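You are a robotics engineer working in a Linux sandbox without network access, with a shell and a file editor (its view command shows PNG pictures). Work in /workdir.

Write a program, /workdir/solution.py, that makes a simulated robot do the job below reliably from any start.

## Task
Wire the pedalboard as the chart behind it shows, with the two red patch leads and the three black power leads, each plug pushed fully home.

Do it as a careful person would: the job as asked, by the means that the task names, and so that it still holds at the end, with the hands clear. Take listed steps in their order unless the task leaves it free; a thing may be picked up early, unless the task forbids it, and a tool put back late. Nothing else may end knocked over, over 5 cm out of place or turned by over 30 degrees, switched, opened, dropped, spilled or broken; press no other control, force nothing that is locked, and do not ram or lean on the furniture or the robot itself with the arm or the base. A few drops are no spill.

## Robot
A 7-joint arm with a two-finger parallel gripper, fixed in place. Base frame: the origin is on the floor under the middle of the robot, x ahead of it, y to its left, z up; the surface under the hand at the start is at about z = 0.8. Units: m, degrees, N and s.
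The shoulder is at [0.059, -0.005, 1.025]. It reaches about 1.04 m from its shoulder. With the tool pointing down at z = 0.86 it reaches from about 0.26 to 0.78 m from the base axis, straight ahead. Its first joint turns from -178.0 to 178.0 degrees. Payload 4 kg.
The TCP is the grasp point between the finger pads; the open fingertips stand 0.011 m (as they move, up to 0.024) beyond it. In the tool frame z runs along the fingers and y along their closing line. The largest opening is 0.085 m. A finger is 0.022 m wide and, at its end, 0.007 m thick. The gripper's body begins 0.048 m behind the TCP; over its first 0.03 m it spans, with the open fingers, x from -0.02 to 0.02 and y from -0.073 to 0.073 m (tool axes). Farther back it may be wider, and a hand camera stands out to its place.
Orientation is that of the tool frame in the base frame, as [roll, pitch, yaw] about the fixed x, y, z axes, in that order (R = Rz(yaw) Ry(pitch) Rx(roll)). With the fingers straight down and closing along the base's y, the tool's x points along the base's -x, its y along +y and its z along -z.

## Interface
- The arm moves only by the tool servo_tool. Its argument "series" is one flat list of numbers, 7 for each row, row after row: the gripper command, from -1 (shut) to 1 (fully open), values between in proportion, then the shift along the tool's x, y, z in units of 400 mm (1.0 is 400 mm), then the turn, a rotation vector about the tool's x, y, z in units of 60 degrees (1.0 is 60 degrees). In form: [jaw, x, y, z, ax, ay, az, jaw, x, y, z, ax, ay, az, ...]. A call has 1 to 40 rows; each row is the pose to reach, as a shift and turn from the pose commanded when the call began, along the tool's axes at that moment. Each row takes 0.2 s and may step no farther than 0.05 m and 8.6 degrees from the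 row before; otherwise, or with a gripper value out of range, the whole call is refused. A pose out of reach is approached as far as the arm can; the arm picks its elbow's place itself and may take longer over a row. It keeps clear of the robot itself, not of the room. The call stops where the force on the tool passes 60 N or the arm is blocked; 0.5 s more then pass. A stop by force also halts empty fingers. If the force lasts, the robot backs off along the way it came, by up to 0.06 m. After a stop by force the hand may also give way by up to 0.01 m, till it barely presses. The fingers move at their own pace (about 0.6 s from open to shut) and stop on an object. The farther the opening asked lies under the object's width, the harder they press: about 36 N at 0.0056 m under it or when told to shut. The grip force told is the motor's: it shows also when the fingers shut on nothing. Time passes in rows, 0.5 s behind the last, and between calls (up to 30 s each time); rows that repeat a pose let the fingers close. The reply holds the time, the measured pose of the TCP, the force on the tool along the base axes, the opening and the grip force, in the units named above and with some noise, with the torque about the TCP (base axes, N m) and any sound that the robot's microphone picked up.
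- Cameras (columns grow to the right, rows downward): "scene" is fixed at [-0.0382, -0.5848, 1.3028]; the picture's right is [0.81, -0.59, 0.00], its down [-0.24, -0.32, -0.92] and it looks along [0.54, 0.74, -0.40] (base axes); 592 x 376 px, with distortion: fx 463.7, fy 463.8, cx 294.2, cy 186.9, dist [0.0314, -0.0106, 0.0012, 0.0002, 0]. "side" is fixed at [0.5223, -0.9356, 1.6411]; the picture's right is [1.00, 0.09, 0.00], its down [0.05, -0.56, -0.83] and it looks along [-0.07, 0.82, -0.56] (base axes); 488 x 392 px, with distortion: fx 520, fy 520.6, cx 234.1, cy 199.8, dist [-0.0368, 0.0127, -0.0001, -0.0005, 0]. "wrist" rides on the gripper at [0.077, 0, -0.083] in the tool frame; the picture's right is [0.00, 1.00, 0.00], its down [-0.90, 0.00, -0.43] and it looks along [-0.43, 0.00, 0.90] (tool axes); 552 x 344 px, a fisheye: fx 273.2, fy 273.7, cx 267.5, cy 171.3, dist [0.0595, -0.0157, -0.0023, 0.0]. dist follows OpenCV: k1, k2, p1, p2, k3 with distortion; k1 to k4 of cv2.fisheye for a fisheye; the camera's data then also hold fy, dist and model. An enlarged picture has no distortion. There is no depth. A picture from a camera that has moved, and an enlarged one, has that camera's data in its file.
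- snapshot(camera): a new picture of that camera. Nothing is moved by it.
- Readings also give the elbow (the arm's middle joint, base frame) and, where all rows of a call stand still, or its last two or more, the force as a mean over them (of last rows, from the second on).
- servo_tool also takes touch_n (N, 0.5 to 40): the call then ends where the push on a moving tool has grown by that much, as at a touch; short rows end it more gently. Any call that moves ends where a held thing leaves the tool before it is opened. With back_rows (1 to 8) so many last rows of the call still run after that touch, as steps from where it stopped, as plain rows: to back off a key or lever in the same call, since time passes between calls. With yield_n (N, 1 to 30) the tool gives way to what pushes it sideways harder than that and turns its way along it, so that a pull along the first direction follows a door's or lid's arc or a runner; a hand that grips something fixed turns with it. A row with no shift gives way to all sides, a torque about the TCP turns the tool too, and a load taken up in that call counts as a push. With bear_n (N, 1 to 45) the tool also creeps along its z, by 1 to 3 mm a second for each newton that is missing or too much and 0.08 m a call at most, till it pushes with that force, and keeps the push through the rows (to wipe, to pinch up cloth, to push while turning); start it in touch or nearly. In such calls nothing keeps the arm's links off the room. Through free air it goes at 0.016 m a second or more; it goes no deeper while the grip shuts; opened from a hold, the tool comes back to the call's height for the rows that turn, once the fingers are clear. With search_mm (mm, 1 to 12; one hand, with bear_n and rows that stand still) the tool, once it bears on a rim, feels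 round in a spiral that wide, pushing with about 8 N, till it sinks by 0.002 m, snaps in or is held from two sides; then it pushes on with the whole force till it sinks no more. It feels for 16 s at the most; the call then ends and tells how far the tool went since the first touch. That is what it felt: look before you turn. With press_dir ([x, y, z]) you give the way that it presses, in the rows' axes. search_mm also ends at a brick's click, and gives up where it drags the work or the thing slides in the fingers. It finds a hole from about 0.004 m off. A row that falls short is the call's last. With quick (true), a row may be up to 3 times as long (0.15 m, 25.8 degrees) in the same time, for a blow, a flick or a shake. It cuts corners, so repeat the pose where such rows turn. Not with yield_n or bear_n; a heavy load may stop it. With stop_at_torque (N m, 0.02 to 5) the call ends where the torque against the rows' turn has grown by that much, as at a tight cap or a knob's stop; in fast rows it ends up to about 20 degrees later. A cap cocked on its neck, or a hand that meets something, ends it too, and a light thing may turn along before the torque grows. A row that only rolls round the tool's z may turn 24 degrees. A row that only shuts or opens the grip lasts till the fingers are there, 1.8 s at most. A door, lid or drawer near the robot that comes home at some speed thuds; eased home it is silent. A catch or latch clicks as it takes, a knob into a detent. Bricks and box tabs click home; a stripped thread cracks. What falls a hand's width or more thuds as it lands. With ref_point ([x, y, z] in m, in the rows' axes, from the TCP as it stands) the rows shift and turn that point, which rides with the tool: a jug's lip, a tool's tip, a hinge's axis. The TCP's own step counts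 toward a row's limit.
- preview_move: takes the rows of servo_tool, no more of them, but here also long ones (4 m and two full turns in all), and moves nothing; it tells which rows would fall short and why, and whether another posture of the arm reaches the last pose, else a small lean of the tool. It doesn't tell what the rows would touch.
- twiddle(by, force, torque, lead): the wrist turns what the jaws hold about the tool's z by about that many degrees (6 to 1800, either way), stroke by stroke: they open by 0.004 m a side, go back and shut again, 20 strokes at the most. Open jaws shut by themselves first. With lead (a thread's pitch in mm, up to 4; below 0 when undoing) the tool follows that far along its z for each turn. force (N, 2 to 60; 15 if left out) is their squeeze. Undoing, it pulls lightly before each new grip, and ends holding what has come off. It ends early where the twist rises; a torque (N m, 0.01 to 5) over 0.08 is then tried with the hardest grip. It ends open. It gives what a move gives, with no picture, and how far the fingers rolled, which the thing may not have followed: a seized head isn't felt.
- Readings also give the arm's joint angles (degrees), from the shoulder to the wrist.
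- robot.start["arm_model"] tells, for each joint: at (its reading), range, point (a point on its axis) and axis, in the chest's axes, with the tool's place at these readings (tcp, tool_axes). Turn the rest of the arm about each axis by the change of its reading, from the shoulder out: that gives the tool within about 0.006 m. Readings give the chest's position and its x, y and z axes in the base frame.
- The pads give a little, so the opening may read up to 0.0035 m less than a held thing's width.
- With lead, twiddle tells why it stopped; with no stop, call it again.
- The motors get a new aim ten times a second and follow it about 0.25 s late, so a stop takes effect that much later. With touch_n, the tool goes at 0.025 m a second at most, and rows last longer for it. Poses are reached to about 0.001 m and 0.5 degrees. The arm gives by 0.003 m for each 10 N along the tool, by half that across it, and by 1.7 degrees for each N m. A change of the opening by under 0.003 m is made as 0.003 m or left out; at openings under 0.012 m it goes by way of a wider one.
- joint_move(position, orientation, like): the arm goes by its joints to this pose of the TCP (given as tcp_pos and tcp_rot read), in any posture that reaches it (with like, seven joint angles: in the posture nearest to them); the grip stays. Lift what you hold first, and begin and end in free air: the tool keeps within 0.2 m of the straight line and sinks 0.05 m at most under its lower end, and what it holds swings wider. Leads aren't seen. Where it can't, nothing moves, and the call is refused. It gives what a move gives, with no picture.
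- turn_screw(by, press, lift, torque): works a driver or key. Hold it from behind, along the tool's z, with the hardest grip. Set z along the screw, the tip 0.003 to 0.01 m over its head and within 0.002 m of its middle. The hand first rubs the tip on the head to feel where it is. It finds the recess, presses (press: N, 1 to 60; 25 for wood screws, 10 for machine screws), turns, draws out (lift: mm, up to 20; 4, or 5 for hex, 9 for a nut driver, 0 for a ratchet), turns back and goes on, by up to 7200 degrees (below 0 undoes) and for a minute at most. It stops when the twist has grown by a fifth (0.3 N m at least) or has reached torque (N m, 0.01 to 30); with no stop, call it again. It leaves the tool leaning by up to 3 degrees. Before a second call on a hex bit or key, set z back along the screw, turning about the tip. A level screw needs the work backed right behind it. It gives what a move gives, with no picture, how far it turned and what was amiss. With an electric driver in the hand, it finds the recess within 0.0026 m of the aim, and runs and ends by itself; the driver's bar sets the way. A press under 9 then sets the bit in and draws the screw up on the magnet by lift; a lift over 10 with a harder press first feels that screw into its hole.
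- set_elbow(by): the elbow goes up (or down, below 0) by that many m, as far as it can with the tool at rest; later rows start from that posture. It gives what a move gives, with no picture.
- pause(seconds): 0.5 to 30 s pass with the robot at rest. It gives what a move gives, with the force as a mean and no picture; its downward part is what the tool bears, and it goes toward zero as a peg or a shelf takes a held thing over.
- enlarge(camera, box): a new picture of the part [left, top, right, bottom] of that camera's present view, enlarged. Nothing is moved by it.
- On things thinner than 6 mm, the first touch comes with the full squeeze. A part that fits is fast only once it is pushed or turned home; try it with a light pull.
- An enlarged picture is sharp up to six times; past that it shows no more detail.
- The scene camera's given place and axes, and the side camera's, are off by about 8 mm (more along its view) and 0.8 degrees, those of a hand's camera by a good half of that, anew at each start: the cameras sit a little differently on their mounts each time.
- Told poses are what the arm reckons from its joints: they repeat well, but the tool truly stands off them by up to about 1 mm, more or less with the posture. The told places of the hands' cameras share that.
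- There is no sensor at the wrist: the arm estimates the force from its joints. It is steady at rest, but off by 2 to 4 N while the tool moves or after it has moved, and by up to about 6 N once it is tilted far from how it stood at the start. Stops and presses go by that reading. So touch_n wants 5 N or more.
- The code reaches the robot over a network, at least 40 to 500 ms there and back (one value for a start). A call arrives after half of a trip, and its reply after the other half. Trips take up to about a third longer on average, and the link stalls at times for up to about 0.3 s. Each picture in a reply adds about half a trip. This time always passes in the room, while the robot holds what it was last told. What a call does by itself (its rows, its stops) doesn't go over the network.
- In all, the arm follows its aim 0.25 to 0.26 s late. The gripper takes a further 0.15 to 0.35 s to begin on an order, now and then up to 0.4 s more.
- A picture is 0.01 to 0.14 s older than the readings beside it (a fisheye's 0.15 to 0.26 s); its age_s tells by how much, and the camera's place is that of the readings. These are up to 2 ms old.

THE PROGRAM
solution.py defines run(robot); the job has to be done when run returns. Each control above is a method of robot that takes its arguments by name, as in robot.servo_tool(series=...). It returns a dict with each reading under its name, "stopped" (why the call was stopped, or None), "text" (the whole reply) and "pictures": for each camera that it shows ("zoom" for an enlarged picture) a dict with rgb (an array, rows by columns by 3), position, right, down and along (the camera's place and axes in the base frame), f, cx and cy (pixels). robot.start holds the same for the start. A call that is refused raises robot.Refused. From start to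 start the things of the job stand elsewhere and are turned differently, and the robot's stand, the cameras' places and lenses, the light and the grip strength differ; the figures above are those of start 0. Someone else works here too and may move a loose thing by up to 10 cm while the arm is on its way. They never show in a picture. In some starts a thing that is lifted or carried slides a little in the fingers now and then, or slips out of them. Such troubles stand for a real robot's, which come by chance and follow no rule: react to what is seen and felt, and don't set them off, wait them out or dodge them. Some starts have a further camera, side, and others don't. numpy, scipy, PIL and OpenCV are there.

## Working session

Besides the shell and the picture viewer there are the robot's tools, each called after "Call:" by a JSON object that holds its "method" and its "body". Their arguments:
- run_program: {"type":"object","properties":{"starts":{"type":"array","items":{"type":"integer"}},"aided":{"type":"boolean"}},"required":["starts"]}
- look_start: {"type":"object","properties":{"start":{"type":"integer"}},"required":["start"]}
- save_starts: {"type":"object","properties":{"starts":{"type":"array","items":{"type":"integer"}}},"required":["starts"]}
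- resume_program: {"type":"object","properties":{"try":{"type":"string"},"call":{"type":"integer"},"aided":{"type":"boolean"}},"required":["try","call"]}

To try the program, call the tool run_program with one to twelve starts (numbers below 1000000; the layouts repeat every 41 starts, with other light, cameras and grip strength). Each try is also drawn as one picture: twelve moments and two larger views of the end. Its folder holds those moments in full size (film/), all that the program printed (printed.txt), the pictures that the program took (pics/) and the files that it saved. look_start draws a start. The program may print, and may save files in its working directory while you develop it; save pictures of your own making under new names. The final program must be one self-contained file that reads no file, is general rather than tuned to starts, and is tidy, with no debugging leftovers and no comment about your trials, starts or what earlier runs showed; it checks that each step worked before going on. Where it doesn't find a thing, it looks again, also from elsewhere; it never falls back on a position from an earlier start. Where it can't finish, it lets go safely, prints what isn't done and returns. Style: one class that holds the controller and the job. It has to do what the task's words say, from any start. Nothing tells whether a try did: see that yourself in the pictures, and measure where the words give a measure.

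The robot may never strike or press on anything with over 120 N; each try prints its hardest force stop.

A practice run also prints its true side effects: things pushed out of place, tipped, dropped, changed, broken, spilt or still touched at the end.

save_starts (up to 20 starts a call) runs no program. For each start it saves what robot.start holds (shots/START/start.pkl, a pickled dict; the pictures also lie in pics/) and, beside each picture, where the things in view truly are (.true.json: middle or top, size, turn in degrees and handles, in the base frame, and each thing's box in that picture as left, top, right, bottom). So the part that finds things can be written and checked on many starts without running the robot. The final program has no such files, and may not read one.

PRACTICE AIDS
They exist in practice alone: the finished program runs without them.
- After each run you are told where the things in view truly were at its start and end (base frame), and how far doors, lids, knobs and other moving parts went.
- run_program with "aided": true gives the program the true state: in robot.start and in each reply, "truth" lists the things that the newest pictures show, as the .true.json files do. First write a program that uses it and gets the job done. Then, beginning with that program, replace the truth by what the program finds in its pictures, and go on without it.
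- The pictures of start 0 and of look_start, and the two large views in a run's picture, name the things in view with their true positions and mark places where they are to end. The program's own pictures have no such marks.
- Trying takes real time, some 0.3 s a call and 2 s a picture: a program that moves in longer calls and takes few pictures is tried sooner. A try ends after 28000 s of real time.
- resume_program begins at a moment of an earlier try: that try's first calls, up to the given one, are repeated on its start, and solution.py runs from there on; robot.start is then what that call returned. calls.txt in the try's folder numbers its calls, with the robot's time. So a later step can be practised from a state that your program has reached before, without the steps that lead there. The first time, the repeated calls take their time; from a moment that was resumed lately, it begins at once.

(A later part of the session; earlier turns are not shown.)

View /workdir/tmp/g.png

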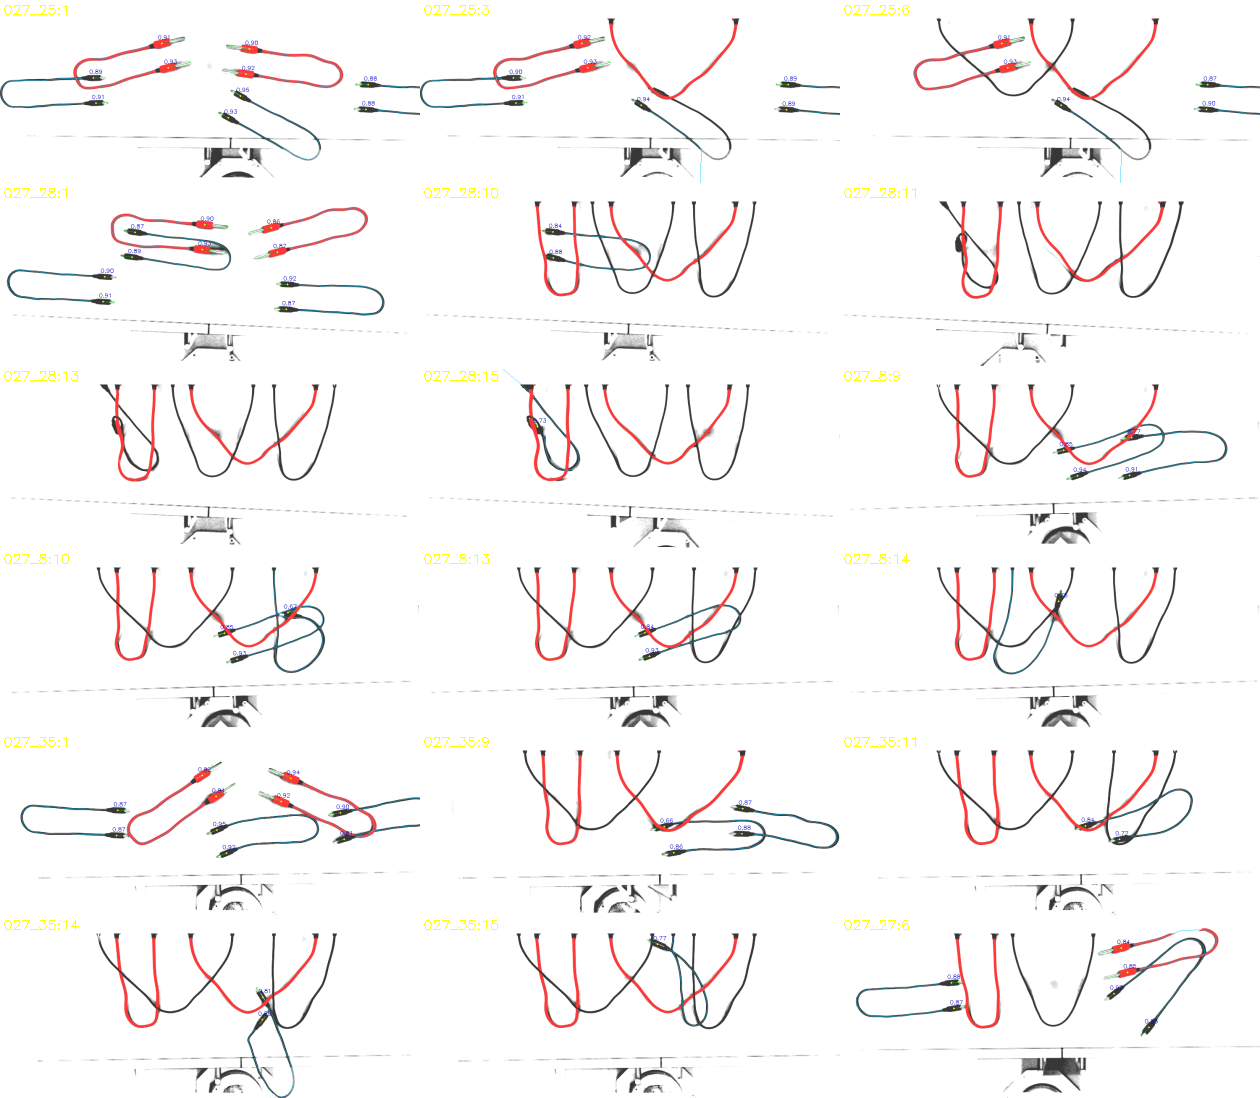

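```bash
cd /workdir && wc -l src/*.py && cat src/00_head.py src/10_motion.py src/80_job.py src/tail.py
```

```text
   84 src/00_head.py
  135 src/10_motion.py
   82 src/20_camera.py
  143 src/30_board.py
   55 src/40_chart.py
  296 src/50_leads.py
  165 src/60_grasp.py
  124 src/65_shift.py
   78 src/67_inhand.py
  149 src/70_insert.py
  218 src/80_job.py
    4 src/tail.py
 1533 total
"""Wires a pedalboard as the chart behind it shows.

Lengths are in metres and angles in degrees. A pose is [x, y, z, heading, tilt, roll] in the base
frame: heading is the way a held plug points (the hand camera rides behind it), tilt swings the
fingers toward the heading and roll turns them about it. The board frame has its origin on the table
under the middle of the socket faces, x into the pedals and y to the left.
"""
from itertools import combinations, product
from types import SimpleNamespace

import cv2
import numpy as np
from scipy.optimize import least_squares
from scipy.spatial.transform import Rotation

FINGERS_DOWN = np.diag([-1.0, 1.0, -1.0])
UP = np.array([0.0, 0.0, 1.0])

# The pedalboard, from left to right.
SOCKET_NAMES = ['TUNER IN', 'TUNER 9V', 'TUNER OUT', 'DRIVE IN', 'DRIVE 9V', 'DRIVE OUT',
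                'POWER 1', 'POWER 2', 'POWER 3', 'ECHO IN', 'ECHO 9V', 'ECHO OUT']
SOCKET_Y = np.array([0.2302, 0.1995, 0.1688, 0.1057, 0.0750, 0.0443,
                     -0.0274, -0.0622, -0.0970, -0.1688, -0.1995, -0.2302])
SOCKET_COLOUR = ['red', 'black', 'red'] * 2 + ['black'] * 3 + ['red', 'black', 'red']
SOCKET_HEIGHT = 0.049
BOARD_HALF_LENGTH = 0.265
PEDALS_HALF_LENGTH = 0.252
BOARD_DEPTH = 0.12
TABLE_DEPTH = 0.235
TABLE_LIP = 0.017
WALL_X = 0.16

# The plugs: lengths from the tip backward, the diameters, and the rim of the matching socket.
PLUGS = {
    'red': SimpleNamespace(shaft=0.030, body=0.030, boot=0.010, width=0.014, boot_widths=(0.0084, 0.0060),
                           cable=0.005, rim=0.0037, grip=0.049, grip_shifts=(0, -0.002, 0.004), bow=0.17,
                           contrast=0.6),
    'black': SimpleNamespace(shaft=0.0095, body=0.0245, boot=0.010, width=0.011, boot_widths=(0.0084, 0.0060),
                             cable=0.0036, rim=0.0032, grip=0.028, grip_shifts=(0, -0.003, 0.003), bow=0.12,
                             contrast=0.25),
}

CABLE_LENGTH = 0.345
FULL_OPENING = 0.085
FINGER_REACH = 0.0242
FINGER_WIDTH = 0.022
ARM_REACH = 0.728
WRIST_TO_TCP = 0.3095
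TRAVEL_HEIGHT = 0.13
FAR_STANDOFF = 0.055
STANDOFF = 0.02
PULL_LIMIT = 9.0
MOST_TRIES = 10


class Unfinished(Exception):
    """The job can't be carried on."""


class PedalboardWiring:
    """The controller and the job."""

    def __init__(self, robot):
        self.robot = robot
        self.pose = np.zeros(6)
        self.snapped = False
        self.note(robot.start)
        self.aim = self.pose
        self.jaw = 1.0
        self.table = 0.8
        self.board = np.zeros(3)
        self.wrist = robot.start['pictures']['wrist']
        self.wrist_place = self.axes.T @ (np.array(self.wrist['position']) - self.pose[:3])
        self.wrist_axes = self.axes.T @ self.camera_axes(self.wrist)
        self.wrist_error = np.zeros(6)
        self.seam = None
        self.board_look = None
        self.board_in_doubt = False
        self.chart = []
        self.filled = {}
        self.remembered = []
        self.bad_spots = []
        self.reseated = []

    # ------------------------------------------------------------------ moving

    @staticmethod
    def rotation(pose):
        angles = [pose[3], -pose[4], pose[5]]
        return Rotation.from_euler('ZYX', angles, degrees=True).as_matrix() @ FINGERS_DOWN

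    @staticmethod
    def direction(heading):
        return np.array([np.cos(np.radians(heading)), np.sin(np.radians(heading)), 0.0])

    @staticmethod
    def wrap(angle, middle=0.0):
        return (angle - middle + 180.0) % 360.0 - 180.0 + middle

    def note(self, reply):
        """Takes the readings of a reply over."""
        self.reading = reply
        self.snapped |= 'snap' in str(reply.get('heard'))
        self.axes = Rotation.from_euler('xyz', reply['tcp_rot'], degrees=True).as_matrix()
        yaw, pitch, roll = Rotation.from_matrix(self.axes @ FINGERS_DOWN).as_euler('ZYX', degrees=True)
        self.pose = np.array([*reply['tcp_pos'], self.wrap(yaw, self.pose[3]), -pitch, roll])

    def servo(self, poses, **options):
        """One call of the servo, with a row for each pose."""
        series, axes = [], self.rotation(self.aim)
        for pose in poses:
            shift = axes.T @ (pose[:3] - self.aim[:3])
            turn = Rotation.from_matrix(axes.T @ self.rotation(pose)).as_rotvec(degrees=True)
            series += [self.jaw, *(shift / 0.4), *(turn / 60.0)]
        reply = self.robot.servo_tool(series=[float(value) for value in series], **options)
        self.pose[3] = (self.pose[3] + poses[-1][3]) / 2
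        self.note(reply)
        # The commanded pose isn't told. After a free move it lies between the one asked and the one reached.
        free = not reply['stopped'] and np.linalg.norm(self.pose[:3] - poses[-1][:3]) < 0.002
        self.aim = 0.6 * poses[-1] + 0.4 * self.pose if free else self.pose
        return reply

    def move(self, *waypoints, step=0.04, turn=7.5, **options):
        """Goes through the waypoints in straight lines and tells whether it arrived."""
        poses, last = [], self.aim
        for waypoint in waypoints:
            change = np.asarray(waypoint, float) - last
            count = max(1, int(np.ceil(max(np.linalg.norm(change[:3]) / step,
                                           np.linalg.norm(change[3:]) / turn))))
            poses += [last + change * (k + 1) / count for k in range(count)]
            last = poses[-1]
        poses += [last] * (1 if options else 4)
        while poses:
            count = 1
            while count < min(40, len(poses)) and abs(poses[count][3] - self.pose[3]) < 150:
                count += 1
            part, poses = poses[:count], poses[count:]
            reply = self.servo(part, **options)
            if reply['stopped'] or not self.is_at(part[-1]):
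                return False
        return True

    def is_at(self, pose):
        return (np.linalg.norm(self.pose[:3] - pose[:3]) < 0.006
                and np.abs(self.pose[3:] - pose[3:]).max() < 3.0)

    def set_opening(self, opening):
        """Sets the opening that the next move asks for."""
        self.jaw = float(np.clip(2 * opening / FULL_OPENING - 1, -1, 1))

    def tool_for(self, joints):
        """The tool's position and axes at the given joint angles."""
        model = self.robot.start['arm_model']
        turn, shift = np.eye(3), np.zeros(3)
        for axis, point, at, angle in zip(model['axis'], model['point'], model['at'], joints):
            step = Rotation.from_rotvec(np.multiply(axis, angle - at), degrees=True).as_matrix()
            shift = shift + turn @ (point - step @ point)
            turn = turn @ step
        position = turn @ model['tcp'] + shift + self.robot.start['chest position']
        return position, turn @ np.transpose(model['tool_axes'])

    def take_posture(self, joints, pose=None):
        """Goes by the joints to a posture, or to a pose in the posture nearest to it."""
        position, axes = self.tool_for(joints) if pose is None else (pose[:3], self.rotation(pose))
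        try:
            reply = self.robot.joint_move(
                position=[float(value) for value in position],
                orientation=Rotation.from_matrix(axes).as_euler('xyz', degrees=True).tolist(),
                like=[float(angle) for angle in joints])
        except self.robot.Refused:
            return False
        self.pose[3] = self.board[2]
        self.note(reply)
        self.aim = self.pose
        return not reply['stopped'] and np.linalg.norm(self.pose[:3] - position) < 0.02

    def bearing(self, point):
        """The way to a point as seen from the arm's first joint."""
        offset = point[:2] - self.shoulder()[:2]
        return np.degrees(np.arctan2(offset[1], offset[0]))

    def shoulder(self):
        points, chest = self.robot.start['arm_model']['point'], self.robot.start['chest position']
        return np.array([points[0][0], points[0][1], points[1][2]]) + chest

    def turn_wrist_over(self, bearing):
        """Folds the arm so that the wrist can turn over, which brings the camera behind the fingers."""
        joints = self.reading['joint angles']
        folded = [bearing, -18, 0, 126, 0, 20, np.clip(joints[6], -150, 150)]
        if not self.take_posture(folded):
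            self.take_posture(np.add(joints, folded) / 2)
            self.take_posture(folded)
        if not self.look_ahead(bearing):
            raise Unfinished('the wrist could not be turned over')

    def look_ahead(self, bearing):
        """Raises the hand so that its camera sees the table and the wall behind it."""
        return self.take_posture([bearing, -20, 0, 122, -165, -16, -14])

    def take_working_posture(self, pose):
        """Goes to a pose with the elbow on the right, where the hand can turn far both ways."""
        joints = [self.bearing(pose) - 48, 26, -72, 91, -155, -81, -26]
        if not self.take_posture(joints, pose):
            if not (self.take_posture(joints) and self.move(pose)):
                raise Unfinished('the arm could not take its working posture')

    def to_base(self, point, board=None):
        """Board coordinates to base coordinates."""
        x, y, heading = self.board if board is None else board
        turn = Rotation.from_euler('z', heading, degrees=True).as_matrix()
        return np.asarray(point, float) @ turn.T + [x, y, self.table]

    def to_board(self, point):
        turn = Rotation.from_euler('z', self.board[2], degrees=True).as_matrix()
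        return (np.asarray(point, float)[..., :3] - [*self.board[:2], self.table]) @ turn

    def board_pose(self, x, y, height, heading=0.0, tilt=0.0):
        return np.array([*self.to_base([x, y, height]), self.board[2] + heading, tilt, 0.0])

    # ------------------------------------------------------------------ the job

    def half_plugged(self):
        """The filled and the empty socket of the lead that is in hand, or None."""
        for _, first, second in self.chart:
            if (first in self.filled) != (second in self.filled):
                return (first, second) if first in self.filled else (second, first)
        return None

    def loose_plugs(self, view):
        """The plugs on the table, each with its partner. The last one of the lead in hand is marked."""
        found = []
        for colour in PLUGS:
            count = sum(SOCKET_COLOUR[index] == colour and index not in self.filled
                        for lead in self.chart for index in lead[1:])
            plugs = self.find_plugs(view, colour)[:count + 2] if count else []
            for plug in plugs:
                plug.lead = next((old.lead for old in self.remembered if old.colour == colour
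                                  and np.linalg.norm(old.middle - plug.middle) < 0.012
                                  and abs(self.wrap(old.heading - plug.heading)) < 20), None)
            fixed = [self.plugged(self.half_plugged()[0])] if count % 2 else []
            self.pair_up(view, plugs + fixed)
            paired = [plug for plug in plugs if plug.partner is not None]
            paired += [self.guess_partner(plug) for plug in fixed if plug.partner is None]
            for plug in plugs:
                if plug.partner is None and plug.score > 0.72 and len(paired) < count:
                    paired += [plug, self.guess_partner(plug)]
            for plug in paired:
                plug.is_last = bool(fixed) and plug.partner is fixed[0]
            found += paired
        for plug in found:
            plug.lead = plug.partner.lead if plug.is_last else min(id(plug), id(plug.partner))
        self.remembered = found
        return found

    def lies_under(self, view, plug, other):
        """Tells whether a plug's lead passes under another one's."""
        lines = [np.vstack([end.middle, end.cable, end.partner.middle]) for end in (plug, other)]
        lines = [cv2.resize(line, (3, 4 * len(line))) for line in lines]
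        gaps = np.linalg.norm((lines[0][:, None] - lines[1])[..., :2], axis=2)
        for first, second in np.argwhere((gaps < 0.002) & (gaps == cv2.erode(gaps, np.ones((15, 15))))):
            if plug.colour != other.colour:
                redness = self.sample(view.mask['red'], self.view_pixels(view, lines[0][[first]]))[0]
                under = (redness > 0.5) == (other.colour == 'red')
            else:
                # A plug holds its end of the cable up, so that end comes to lie on top.
                under = min(first, len(lines[0]) - first) > min(second, len(lines[1]) - second)
            if under:
                return True
        return False

    def cover_cost(self, lead, plugs):
        """How much the loop of a finished lead would lie in the way of taking the plugs."""
        left, right = SOCKET_Y[list(lead[1:])]
        angles, half = np.linspace(0, np.pi, 40), (left - right) / 2
        depth = np.sqrt(2 * (CABLE_LENGTH / np.pi) ** 2 - half ** 2)
        loop = np.column_stack([-0.04 - depth * np.sin(angles), right + half * (1 + np.cos(angles))])
        gaps = [np.linalg.norm(loop - self.to_board(plug.middle)[:2], axis=1).min() for plug in plugs]
        return sum(np.exp(-(gap / 0.03) ** 2) for gap in gaps)

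    def order_cost(self, pairs, leads):
        """The least cost of wiring the leads of the chart with the pairs of plugs, over all orders."""
        if not pairs:
            return 0.0
        return min((self.step_cost(pair, lead, pairs, leads) for pair in pairs for lead in leads
                    if lead[0] == pair[0].colour), default=0.0)

    def step_cost(self, pair, lead, pairs, leads):
        others = [other for other in pairs if other is not pair]
        way = abs(self.to_board(pair[0].middle)[1] - SOCKET_Y[list(lead[1:])].mean())
        buried = (lead[0] == 'black') * sum(other[0].colour == 'red' for other in others)
        buried += 3 * sum(other[0].lead in pair[0].under for other in others)
        return (self.cover_cost(lead, [plug for other in others for plug in other]) + 20 * way ** 2 + buried
                + self.order_cost(others, [other for other in leads if other is not lead]))

    def choose(self, view, plugs):
        """The plug to begin the next lead with, its socket, and where its partner is to land."""
        pairs = [(plug, plug.partner) for plug in plugs if id(plug) < id(plug.partner)]
        for pair in pairs:
            pair[0].under = [other[0].lead for other in pairs
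                             if other is not pair and self.lies_under(view, pair[0], other[0])]
        leads = [lead for lead in self.chart if lead[1] not in self.filled]
        grasps = {id(plug): self.plan_grasp(plug, [view]).cost + 5 * (plug.score == 0 or not self.can_face(plug))
                  for plug in plugs}
        options = []
        for pair, lead in product(pairs, leads):
            if pair[0].colour != lead[0]:
                continue
            later = self.step_cost(pair, lead, pairs, leads)
            for plug, (side, index) in product(pair, ((-1, lead[1]), (1, lead[2]))):
                twisted = side * (plug.partner.middle - plug.middle) @ self.direction(plug.heading + 90) < 0
                cost, landing = later + grasps[id(plug)] + 1.5 * twisted, None
                partner = self.to_board(plug.partner.middle)
                if plug.colour == 'red':
                    landing = SOCKET_Y[index] + side * 0.18
                    spot = [-0.11, landing, 0.006]
                    cost += 3 * abs(landing - partner[1]) + 30 * max(abs(landing) - 0.29, 0)
                    cost += sum(np.exp(-(np.linalg.norm(self.to_board(other.middle) - spot) / 0.05) ** 2)
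                                for other in plugs if other.lead != plug.lead)
                else:
                    span = np.hypot(partner[0] + 0.04, partner[1] - SOCKET_Y[index])
                    cost += 0.5 * min(grasps[id(plug.partner)], 3) + 5 * abs(span - 0.2)
                    cost += 5 * max(side * (SOCKET_Y[index] - partner[1]), 0)
                options.append((cost, plug, index, landing))
        return min(options, key=lambda option: option[0])[1:] if options else None

    def take(self, view, plug, tries):
        """Picks a plug up. Gives how it is held, or None; a plug that lies badly is moved instead."""
        if plug.is_last and plug.score == 0 and self.inside_seam(plug.middle) < -TABLE_LIP:
            self.haul_in(view, plug)
            return None
        self.set_opening(0.021)
        heading = self.turnable(plug.middle, self.hand_heading(plug.heading))
        self.move(self.within_reach([*plug.middle[:2], self.table + 0.2, heading, 0, 0]))
        held = None
        if self.can_face(plug):
            measured = self.measure_plug(plug)
            if measured is None and tries == 0:
                return None
            plan = self.plan_grasp(*measured) if measured else None
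            if plan and plan.cost < 10 and plan.clutter < 0.12 + 0.08 * tries:
                held = self.grasp(measured[0], plan)
        if held is None:
            self.shift(view, plug)
        return held

    def plug_in(self, view, plug, index, landing, tries):
        """Takes a plug from the table and puts it into a socket. Tells whether that worked."""
        held = self.take(view, plug, tries)
        if held is None:
            return False
        hole = self.line_up(held, index) if self.carry(held, index, landing) else None
        if hole is not None and self.insert(held, hole):
            self.filled[index] = plug.lead
            return True
        if self.holds(held):
            if self.to_board(self.pose)[0] > -0.1:
                self.move(np.r_[self.pose[:2], max(self.pose[2], self.table + 0.1), self.pose[3:]],
                          step=0.005, touch_n=PULL_LIMIT)
            self.set_down(held.taken_at)
        else:
            self.let_go()
        return False

    def find_board(self):
        """Finds the board roughly and turns the wrist over. Gives a picture of the wall behind the board."""
        pictures = self.robot.start['pictures']
        boards = (self.board_by_colour(pictures[name]) for name in ('scene', 'side', 'wrist') if name in pictures)
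        board = next((board for board in boards if board is not None), None)
        self.turn_wrist_over(self.bearing(self.pose if board is None else board))
        for bearing in (0, 40, -40, 80, -80):
            if board is None and self.look_ahead(bearing):
                board = self.board_by_colour(self.snapshot())
        if board is None:
            raise Unfinished('the pedalboard was not found')
        self.board = board
        return self.snapshot()

    def prepare(self):
        """Finds the board, calibrates the hand camera and reads the chart."""
        wall = self.find_board()
        for aside in (0.0, 0.08, -0.08):
            self.take_working_posture(self.board_pose(-0.13, aside, 0.33, tilt=18.0))
            board = self.board_by_colour(self.snapshot())
            self.board, self.wrist_error = self.board if board is None else board, np.zeros(6)
            if self.calibrate():
                break
        else:
            raise Unfinished('the sockets were not found')
        self.chart = self.read_chart(self.corrected(wall, self.wrist_error))
        for turn in (0, 12, -12, 24, -24):
            if not self.chart:
                self.take_working_posture(self.board_pose(-0.13, 0.0, 0.33, tilt=18.0))
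                self.look_ahead(self.bearing(self.board) + turn)
                self.chart = self.read_chart(self.snapshot())
        if not self.chart:
            raise Unfinished('the chart could not be read')

    def next_step(self, view):
        """The plug to take next, its socket, and where its partner is to land; or None if none is seen."""
        plugs = self.loose_plugs(view)
        if self.half_plugged():
            return next(((plug, self.half_plugged()[1], None) for plug in plugs if plug.is_last), None)
        return self.choose(view, plugs)

    def wire(self):
        """Plugs the leads in one by one, looking anew before each plug."""
        tries = 0
        while len(self.filled) < 2 * len(self.chart) or not self.check_seats():
            if tries == MOST_TRIES:
                raise Unfinished('a plug could not be found, taken or pushed home')
            view = self.survey(aside=(0.0, 0.1, -0.1)[tries % 3])
            if tries % 4 == 3 and not self.check_seats():
                view = self.survey(aside=0.0)
            step = self.next_step(view)
            if step is not None and self.plug_in(view, *step, tries):
                tries, self.bad_spots = 0, []
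            else:
                tries += 1

    def do_job(self):
        """Does the job and leaves the hand open above the table. Prints what isn't done."""
        try:
            self.prepare()
            self.wire()
        except (Unfinished, self.robot.Refused) as trouble:
            print(f'Stopped: {trouble}.')
            for colour, first, second in self.chart or []:
                if first not in self.filled or second not in self.filled:
                    print(f'Not done: the {colour} lead from {SOCKET_NAMES[first]} to {SOCKET_NAMES[second]}.')
            if not self.chart:
                print('Not done: no lead is plugged in.')
            if self.jaw < -0.9:
                self.set_down(np.r_[self.pose[:2], self.table + FINGER_REACH, self.pose[3], 0, 0])
        self.rise()
        self.set_opening(FULL_OPENING)
        self.move(np.r_[self.pose[:2], max(self.pose[2], self.table + 0.25), self.pose[3:]])



def run(robot):
    PedalboardWiring(robot).do_job()
```

```bash
cd /workdir && cat src/60_grasp.py src/65_shift.py
```

```text
    # ------------------------------------------------------------------ picking a plug up

    def plugged(self, index):
        """A plug as it sits in a socket."""
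        colour = SOCKET_COLOUR[index]
        middle = self.socket(index) - self.direction(self.board[2]) * PLUGS[colour].body / 2
        return SimpleNamespace(colour=colour, middle=middle, heading=self.board[2], pitch=0.0, score=1.0,
                               lead=self.filled.get(index))

    def survey(self, aside):
        """Looks at the whole table from above, so far to the left of its middle, and gives the view."""
        for _ in range(3):
            pose = self.board_pose(-0.12, 0.0, 0.31, tilt=4.0)
            self.rise()
            self.set_opening(FULL_OPENING)
            self.move(pose)
            self.take_working_posture(pose)
            if not (self.board_has_moved() or self.board_in_doubt):
                break
            self.locate_board()
            self.board_in_doubt = False
        if aside:
            self.move(self.board_pose(-0.12, aside, 0.31, tilt=4.0))
        pictures = [self.zoom(self.to_base([[x, y + side * 0.15, 0] for x in (0.0, -0.3) for side in (-1, 1)]))
                    for y in (-0.3, 0.3, 0.0)]
        return self.table_view(pictures, self.to_base([-0.11, 0, 0.006]), self.board[2], (0.92, 0.42), 0.0008)

    def hand_heading(self, heading):
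        """The same heading, counted the way round that the hand turns to it from the sockets."""
        return self.wrap(heading, self.board[2] + 20)

    def turnable(self, point, heading):
        """The nearest heading to which the wrist can turn over a point."""
        return np.clip(heading, self.bearing(point) - 160, self.bearing(point) + 195)

    def can_face(self, plug):
        heading = self.hand_heading(plug.heading)
        return self.turnable(plug.middle, heading) == heading

    def measure_plug(self, plug):
        """Looks at a plug closely from two sides. Gives the plug and the two views, or None."""
        shape, heading = PLUGS[plug.colour], self.hand_heading(plug.heading)
        ahead, left = self.direction(heading), self.direction(heading + 90)
        spot = np.array([*plug.middle[:2], self.table + shape.width / 2])
        pictures, views, rays = [], [], []
        for side in (-1, 1):
            place = spot + 0.035 * ahead + 0.04 * side * left
            self.move(self.within_reach([*place[:2], self.table + TRAVEL_HEIGHT, heading, 0, 0]))
            pictures.append(self.zoom([spot + 0.055 * (a * ahead + b * left) for a in (-1, 1) for b in (-1, 1)]))
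            views.append(self.table_view(pictures[-1:], spot, heading, (0.14, 0.14), 0.0004))
            plug = self.fit_plug(views[-1], plug.colour, spot, heading, 0.018, 22.5)
            if plug.score < 0.58:
                return None
            rays.append(plug.middle - views[-1].eye)
        shares = np.linalg.lstsq(np.column_stack([rays[0], -rays[1]]), views[1].eye - views[0].eye, rcond=None)[0]
        plug.middle = np.mean([view.eye + share * ray for view, share, ray in zip(views, shares, rays)], 0)
        plug = self.fit_outline(pictures, plug)
        if plug.support < 0.35:
            return None
        if abs(plug.pitch) < 3:
            plug.pitch = 0.0
        resting = self.table + shape.width / 2 + shape.body / 2 * np.sin(np.radians(abs(plug.pitch)))
        if plug.middle[2] < resting + 0.002:
            ray = plug.middle - (views[0].eye + views[1].eye) / 2
            plug.middle = plug.middle + ray * (resting - plug.middle[2]) / ray[2]
        return plug, views

    def reach_left(self, pose):
        """How much farther from the shoulder the wrist could go."""
        wrist = pose[:3] - WRIST_TO_TCP * self.rotation(pose)[:, 2]
        return ARM_REACH - np.linalg.norm(wrist - self.shoulder())

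    def within_reach(self, pose):
        """The pose, drawn toward the shoulder if the arm is too short for it."""
        pose = np.array(pose, float)
        while self.reach_left(pose) < 0.015:
            pose[:3] -= 0.005 * self.direction(self.bearing(pose))
        return pose

    def hand_clearance(self, pose, opening):
        """The least distance of the hand from the board and from the plugs that sit in it."""
        heights = np.array([0, 0.015, 0.03, 0.04, 0.051, 0.064, 0.078, 0.095])
        half_widths = np.array([0.007, 0.010, 0.016, 0.021, 0.031, 0.038, 0.044, 0.051]) + opening / 2
        half_depths = np.array([0.011, 0.011, 0.014, 0.02, 0.02, 0.02, 0.02, 0.02])
        local = [[a * depth, b * width, FINGER_REACH - height]
                 for height, width, depth in zip(heights, half_widths, half_depths)
                 for a in (-1, 0, 1) for b in np.linspace(-1, 1, 9)]
        local += [[x, y, FINGER_REACH - 0.09] for x in (-0.058, 0.095) for y in (-0.03, 0, 0.03)]
        points = self.to_board(pose[:3] + np.array(local) @ self.rotation(pose).T)
        boxes = [([0, -BOARD_HALF_LENGTH, -1], [BOARD_DEPTH, BOARD_HALF_LENGTH, 0.031]),
                 ([0, -PEDALS_HALF_LENGTH, -1], [BOARD_DEPTH, PEDALS_HALF_LENGTH, 0.079]),
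                 ([0.015, -PEDALS_HALF_LENGTH, -1], [BOARD_DEPTH, PEDALS_HALF_LENGTH, 0.093])]
        boxes += [([-0.04, SOCKET_Y[index] - 0.007, -1], [0, SOCKET_Y[index] + 0.007, SOCKET_HEIGHT + 0.007])
                  for index in self.filled]
        return min(np.linalg.norm(np.maximum(np.maximum(low - points, points - high), 0), axis=1).min()
                   for low, high in boxes)

    def clutter(self, views, point, heading, half_length, near, far):
        """How much of the two strips beside a point is taken up by leads."""
        along, aside = np.meshgrid(np.linspace(-half_length, half_length, 13), np.linspace(near, far, 7))
        points = np.array([point + along.reshape(-1, 1) * self.direction(heading)
                           + aside.reshape(-1, 1) * self.direction(heading + side) for side in (-90, 90)])
        return 2 * np.mean([self.sample(view.leads, self.view_pixels(view, points)) for view in views])

    def plan_grasp(self, plug, views):
        """The best way to take a plug, with a cost that is 0 if all is clear and 10 or more if there is no room."""
        shape, plans = PLUGS[plug.colour], []
        radius = shape.width / 2
        for shift, gap in product(shape.grip_shifts, (0.005, 0.003)):
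            point, opening = self.along_plug(plug, shape.grip + shift), shape.width + 2 * gap
            clutter = self.clutter(views, point, plug.heading, 0.012, radius + 0.0025, radius + gap + 0.008)
            for lean, roll in ((0, 0), (0, 6), (0, -6), (0, 12), (0, -12), (8, 0), (15, 0), (8, 6), (8, -6)):
                pose = np.array([*point, self.hand_heading(plug.heading), plug.pitch + lean, roll])
                lowest = 0.0014 + np.sin(np.radians(np.abs(pose[4:]))) @ [0.011, opening / 2 + 0.007]
                depth = min(point[2] - self.table - lowest, radius - 0.0014)
                pose[:3] -= (FINGER_REACH - depth) * self.rotation(pose)[:, 2]
                room = min(self.hand_clearance(pose, opening) - 0.004, self.reach_left(pose))
                cost = (6 * clutter + 20 * abs(shift) + 60 * (0.005 - gap) + 0.03 * (abs(roll) + lean)
                        + 40 * max(0.004 - room, 0) + 10 * (room < 0) + 10 * (depth < 0.001))
                plans.append(SimpleNamespace(pose=pose, opening=opening, lean=lean, depth=depth,
                                             clutter=clutter, cost=cost))
                if room > 0.004:
                    break
        return min(plans, key=lambda plan: plan.cost)

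    def work_fingers(self, opening):
        self.set_opening(opening)
        return self.servo([self.aim] * 2)['opening']

    def pinch(self, plan, widths):
        """Lowers the open fingers as planned and shuts them. Tells whether they hold something that wide."""
        self.set_opening(plan.opening)
        if not self.move(np.r_[plan.pose[:2], self.table + TRAVEL_HEIGHT, plan.pose[3:]]):
            return False
        self.move(plan.pose + [0, 0, 0.008, 0, 0, 0], step=0.005, touch_n=10)
        if self.pose[2] < plan.pose[2] + 0.011:
            self.move(plan.pose, step=0.001, touch_n=6)
        if self.reading['stopped']:
            self.move(self.pose + [0, 0, 0.0005, 0, 0, 0])
        if self.pose[2] - plan.pose[2] < plan.depth - 0.0015:
            if widths[0] < self.work_fingers(0.0) < widths[1]:
                return True
            self.work_fingers(plan.opening)
        self.rise()
        return False

    def grasp(self, plug, plan):
        """Takes a plug as planned. Gives how it is held, with its tip in the tool frame, or None."""
        width = PLUGS[plug.colour].width
        if not self.pinch(plan, (width - 0.0025, width + 0.001)):
            return None
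        tip = self.axes.T @ (self.along_plug(plug, 0) - self.pose[:3]) * [1, 0, 1]
        return SimpleNamespace(colour=plug.colour, tip=tip, lean=plan.lean, opening=self.reading['opening'],
                               taken_at=self.pose)

    def rise(self):
        """Takes the empty hand up to where it is free to travel, opening wider while a cable holds it back."""
        top = np.r_[self.pose[:2], self.table + TRAVEL_HEIGHT, self.pose[3:]]
        for opening in (0.035, 0.06, FULL_OPENING):
            start = self.pose
            if start[2] > top[2] - 0.005 or self.move(top, step=0.005, touch_n=7):
                return
            self.move(np.r_[top[:2], max(self.pose[2] - 0.015, start[2]), top[3:]])
            self.work_fingers(opening)

    # ------------------------------------------------------------------ moving a plug to a better place

    def free_spot(self, view, plug):
        """A clear place on the table where a plug will stay, as a plug that lies there."""
        shape = PLUGS[plug.colour]
        free = (view.leads < 0.4).astype(np.uint8)
        own = self.view_pixels(view, [self.along_plug(plug, 0), *plug.cable[:25]]).round().astype(np.int32)
        cv2.polylines(free, [own[:2]], False, 1, int((shape.width + 0.006) / view.resolution))
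        cv2.polylines(free, [own], False, 1, int((shape.cable + 0.005) / view.resolution))
        room = cv2.distanceTransform(free, cv2.DIST_L2, 5) * view.resolution
        x, y = (grid.ravel() for grid in np.meshgrid(np.arange(-0.19, -0.08, 0.005), np.arange(-0.32, 0.32, 0.005)))
        middles = self.to_base(np.column_stack([x, y, 0 * x + shape.width / 2]))
        costs = (10 * np.linalg.norm(middles - plug.middle, axis=1)
                 + 30 * np.maximum(0.05 - self.inside_seam(middles), 0)
                 + 30 * np.maximum(np.linalg.norm((middles - self.shoulder())[:, :2], axis=1) - 0.68, 0))
        headings = self.board[2] + np.clip(self.hand_heading(plug.heading) - self.board[2], -100, 140) + 0 * x
        if plug.is_last:
            # A lead that is plugged in at one end rests in a wide bow; from a narrow one it springs shut.
            filled, empty = SOCKET_Y[list(self.half_plugged())]
            aside, side = y - filled, np.sign(empty - filled)
            if side * (self.to_board(plug.middle)[1] - filled) > -0.04:
                # Drawn across its own plugged end, the lead would wind round it.
                costs += 4 * (side * aside < 0)
            headings = self.board[2] + np.degrees(np.arctan2(0.75 * aside, x + 0.2))
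            costs += 40 * np.maximum(shape.bow - np.abs(aside), 0) + 40 * np.maximum(np.hypot(aside, x) - 0.27, 0)
        else:
            # A free lead is drawn along; pushed back, its bend could go over the table's edge.
            costs += 15 * np.maximum((plug.middle - middles) @ self.direction(plug.heading), 0)
        ahead = np.column_stack([np.cos(np.radians(headings)), np.sin(np.radians(headings)), 0 * x])
        axes = middles[:, None] + np.linspace(-0.025, 0.025, 5)[:, None] * ahead[:, None]
        costs += 150 * np.maximum(0.026 - self.sample(room, self.view_pixels(view, axes)).min(1), 0)
        for spot in self.bad_spots:
            costs += np.exp(-(np.linalg.norm(middles - spot, axis=1) / 0.025) ** 2)
        return SimpleNamespace(colour=plug.colour, middle=middles[costs.argmin()], heading=headings[costs.argmin()])

    def plan_cable_grasp(self, view, plug, spot):
        """The best way to take a plug's cable, as near to the plug as there is room, or None."""
        plans, opening = [], 0.017
        for count in range(2, min(40, len(plug.cable) - 2)):
            point, ahead = plug.cable[count], plug.cable[count - 2] - plug.cable[count + 2]
            heading = np.degrees(np.arctan2(ahead[1], ahead[0]))
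            turn = self.wrap(spot.heading - heading)
            seen = self.sample(view.mask[plug.colour], self.view_pixels(view, plug.cable[count - 2:count + 3]))
            clutter = self.clutter([view], point, heading, 0.013, 0.006, 0.018)
            if seen.mean() < 0.6 or clutter > 0.25 or self.inside_seam(point) < 0.004:
                continue
            cost = (0.05 * count + 0.1 * max(count - 18, 0) + 6 * clutter
                    + sum(np.exp(-(np.linalg.norm(point - bad) / 0.012) ** 2) for bad in self.bad_spots))
            for half_turn in (0, 180):
                pose = np.array([*point[:2], self.table + FINGER_REACH + 0.0003,
                                 self.hand_heading(heading + half_turn), 0, 0])
                room = min(self.hand_clearance(pose, opening) - 0.005, self.reach_left(pose))
                lost_turn = abs(self.turnable(spot.middle, pose[3] + turn) - pose[3] - turn)
                if room > 0 and self.turnable(point, pose[3]) == pose[3]:
                    plans.append(SimpleNamespace(pose=pose, opening=opening, depth=0.004, point=point,
                                                 heading=heading, turn=turn, length=0.006 * count,
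                                                 cost=cost + lost_turn / 50 + half_turn / 900))
        return min(plans, key=lambda plan: plan.cost, default=None)

    def take_cable(self, view, plug, spot):
        """Takes a plug's cable, to bring the plug to a spot. Gives the plan by which it did, or None."""
        plan = self.plan_cable_grasp(view, plug, spot)
        if plan is None or self.pinch(plan, (0.001, PLUGS[plug.colour].cable + 0.002)):
            return plan
        self.bad_spots.append(plan.point)
        return None

    def within_tether(self, pose, length):
        """The pose, drawn in so that so much cable stays slack between the fingers and the plugged end."""
        anchor = self.plugged(self.half_plugged()[0])
        shape = PLUGS[anchor.colour]
        offset = pose[:3] - FINGER_REACH * UP - self.along_plug(anchor, shape.shaft + shape.body + shape.boot)
        radius = np.sqrt(max((length - 0.03) ** 2 - offset[2] ** 2, 0.05 ** 2))
        return pose - np.r_[offset[:2] * max(1 - radius / np.linalg.norm(offset[:2]), 0), 0, 0, 0, 0]

    def set_down(self, pose):
        """Lowers what the fingers hold to the table and lets it go."""
        if self.move(np.r_[pose[:2], max(self.pose[2], pose[2]), pose[3:]], step=0.005, touch_n=PULL_LIMIT):
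            self.move(pose + [0, 0, 0.002, 0, 0, 0], step=0.005, touch_n=8)
        else:
            self.move(np.r_[self.pose[:2], pose[2] + 0.002, self.pose[3:]], step=0.005, touch_n=8)
        self.let_go()

    def shift(self, view, plug):
        """Draws a plug that can't be taken where it lies to a clear place, by its cable."""
        shape = PLUGS[plug.colour]
        self.bad_spots.append(plug.middle)
        spot = self.free_spot(view, plug)
        plan = self.take_cable(view, plug, spot)
        if plan is None:
            return
        # Backing off first frees a plug from under the rail or another cable.
        backed = plan.pose + np.r_[0.015 * UP - 0.02 * self.direction(plan.heading), 0, 0, 0]
        if self.hand_clearance(backed, plan.opening) < 0.004:
            backed[:2] = plan.pose[:2]
        lifted = backed + [0, 0, min(0.03 + 0.6 * plan.length, 0.1), 0, 0, 0]
        place = spot.middle - (shape.body / 2 + shape.boot + plan.length) * self.direction(spot.heading)
        goal = self.within_reach([*place[:2], plan.pose[2], self.turnable(place, plan.pose[3] + plan.turn), 0, 0])
        if plug.is_last:
            backed, lifted, goal = (self.within_tether(pose, CABLE_LENGTH - plan.length)
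                                    for pose in (backed, lifted, goal))
        while self.hand_clearance(goal, plan.opening) < 0.006:
            goal[:3] -= 0.005 * self.direction(self.board[2])
        self.move(backed, lifted, step=0.005, touch_n=PULL_LIMIT)
        self.set_down(goal)

    def haul_in(self, view, plug):
        """Draws the last plug of a lead back up over the table's edge and lays the lead down in a bow."""
        filled, empty = SOCKET_Y[list(self.half_plugged())]
        side = np.sign(empty - filled)
        bend = SimpleNamespace(middle=self.to_base([-0.18, filled + side * 0.07, FINGER_REACH]),
                               heading=self.board[2] + side * 90)
        plan = self.take_cable(view, plug, bend)
        if plan is None:
            return
        slack, heading = CABLE_LENGTH - plan.length, self.turnable(bend.middle, plan.pose[3] + plan.turn)
        height = max(FINGER_REACH + SOCKET_HEIGHT + slack - 0.05, TRAVEL_HEIGHT)
        heights = height, min(height, FINGER_REACH + plan.length + 0.01)
        high, lower, low = (self.within_tether(np.r_[point, heading, 0, 0], slack) for point in (
            *self.to_base([[-0.09, filled + side * 0.05, z] for z in heights]), bend.middle))
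        self.move(plan.pose + [0, 0, 0.04, 0, 0, 0], high, lower, low + [0, 0, 0.02, 0, 0, 0],
                  step=0.005, touch_n=PULL_LIMIT)
        self.set_down(low)
```

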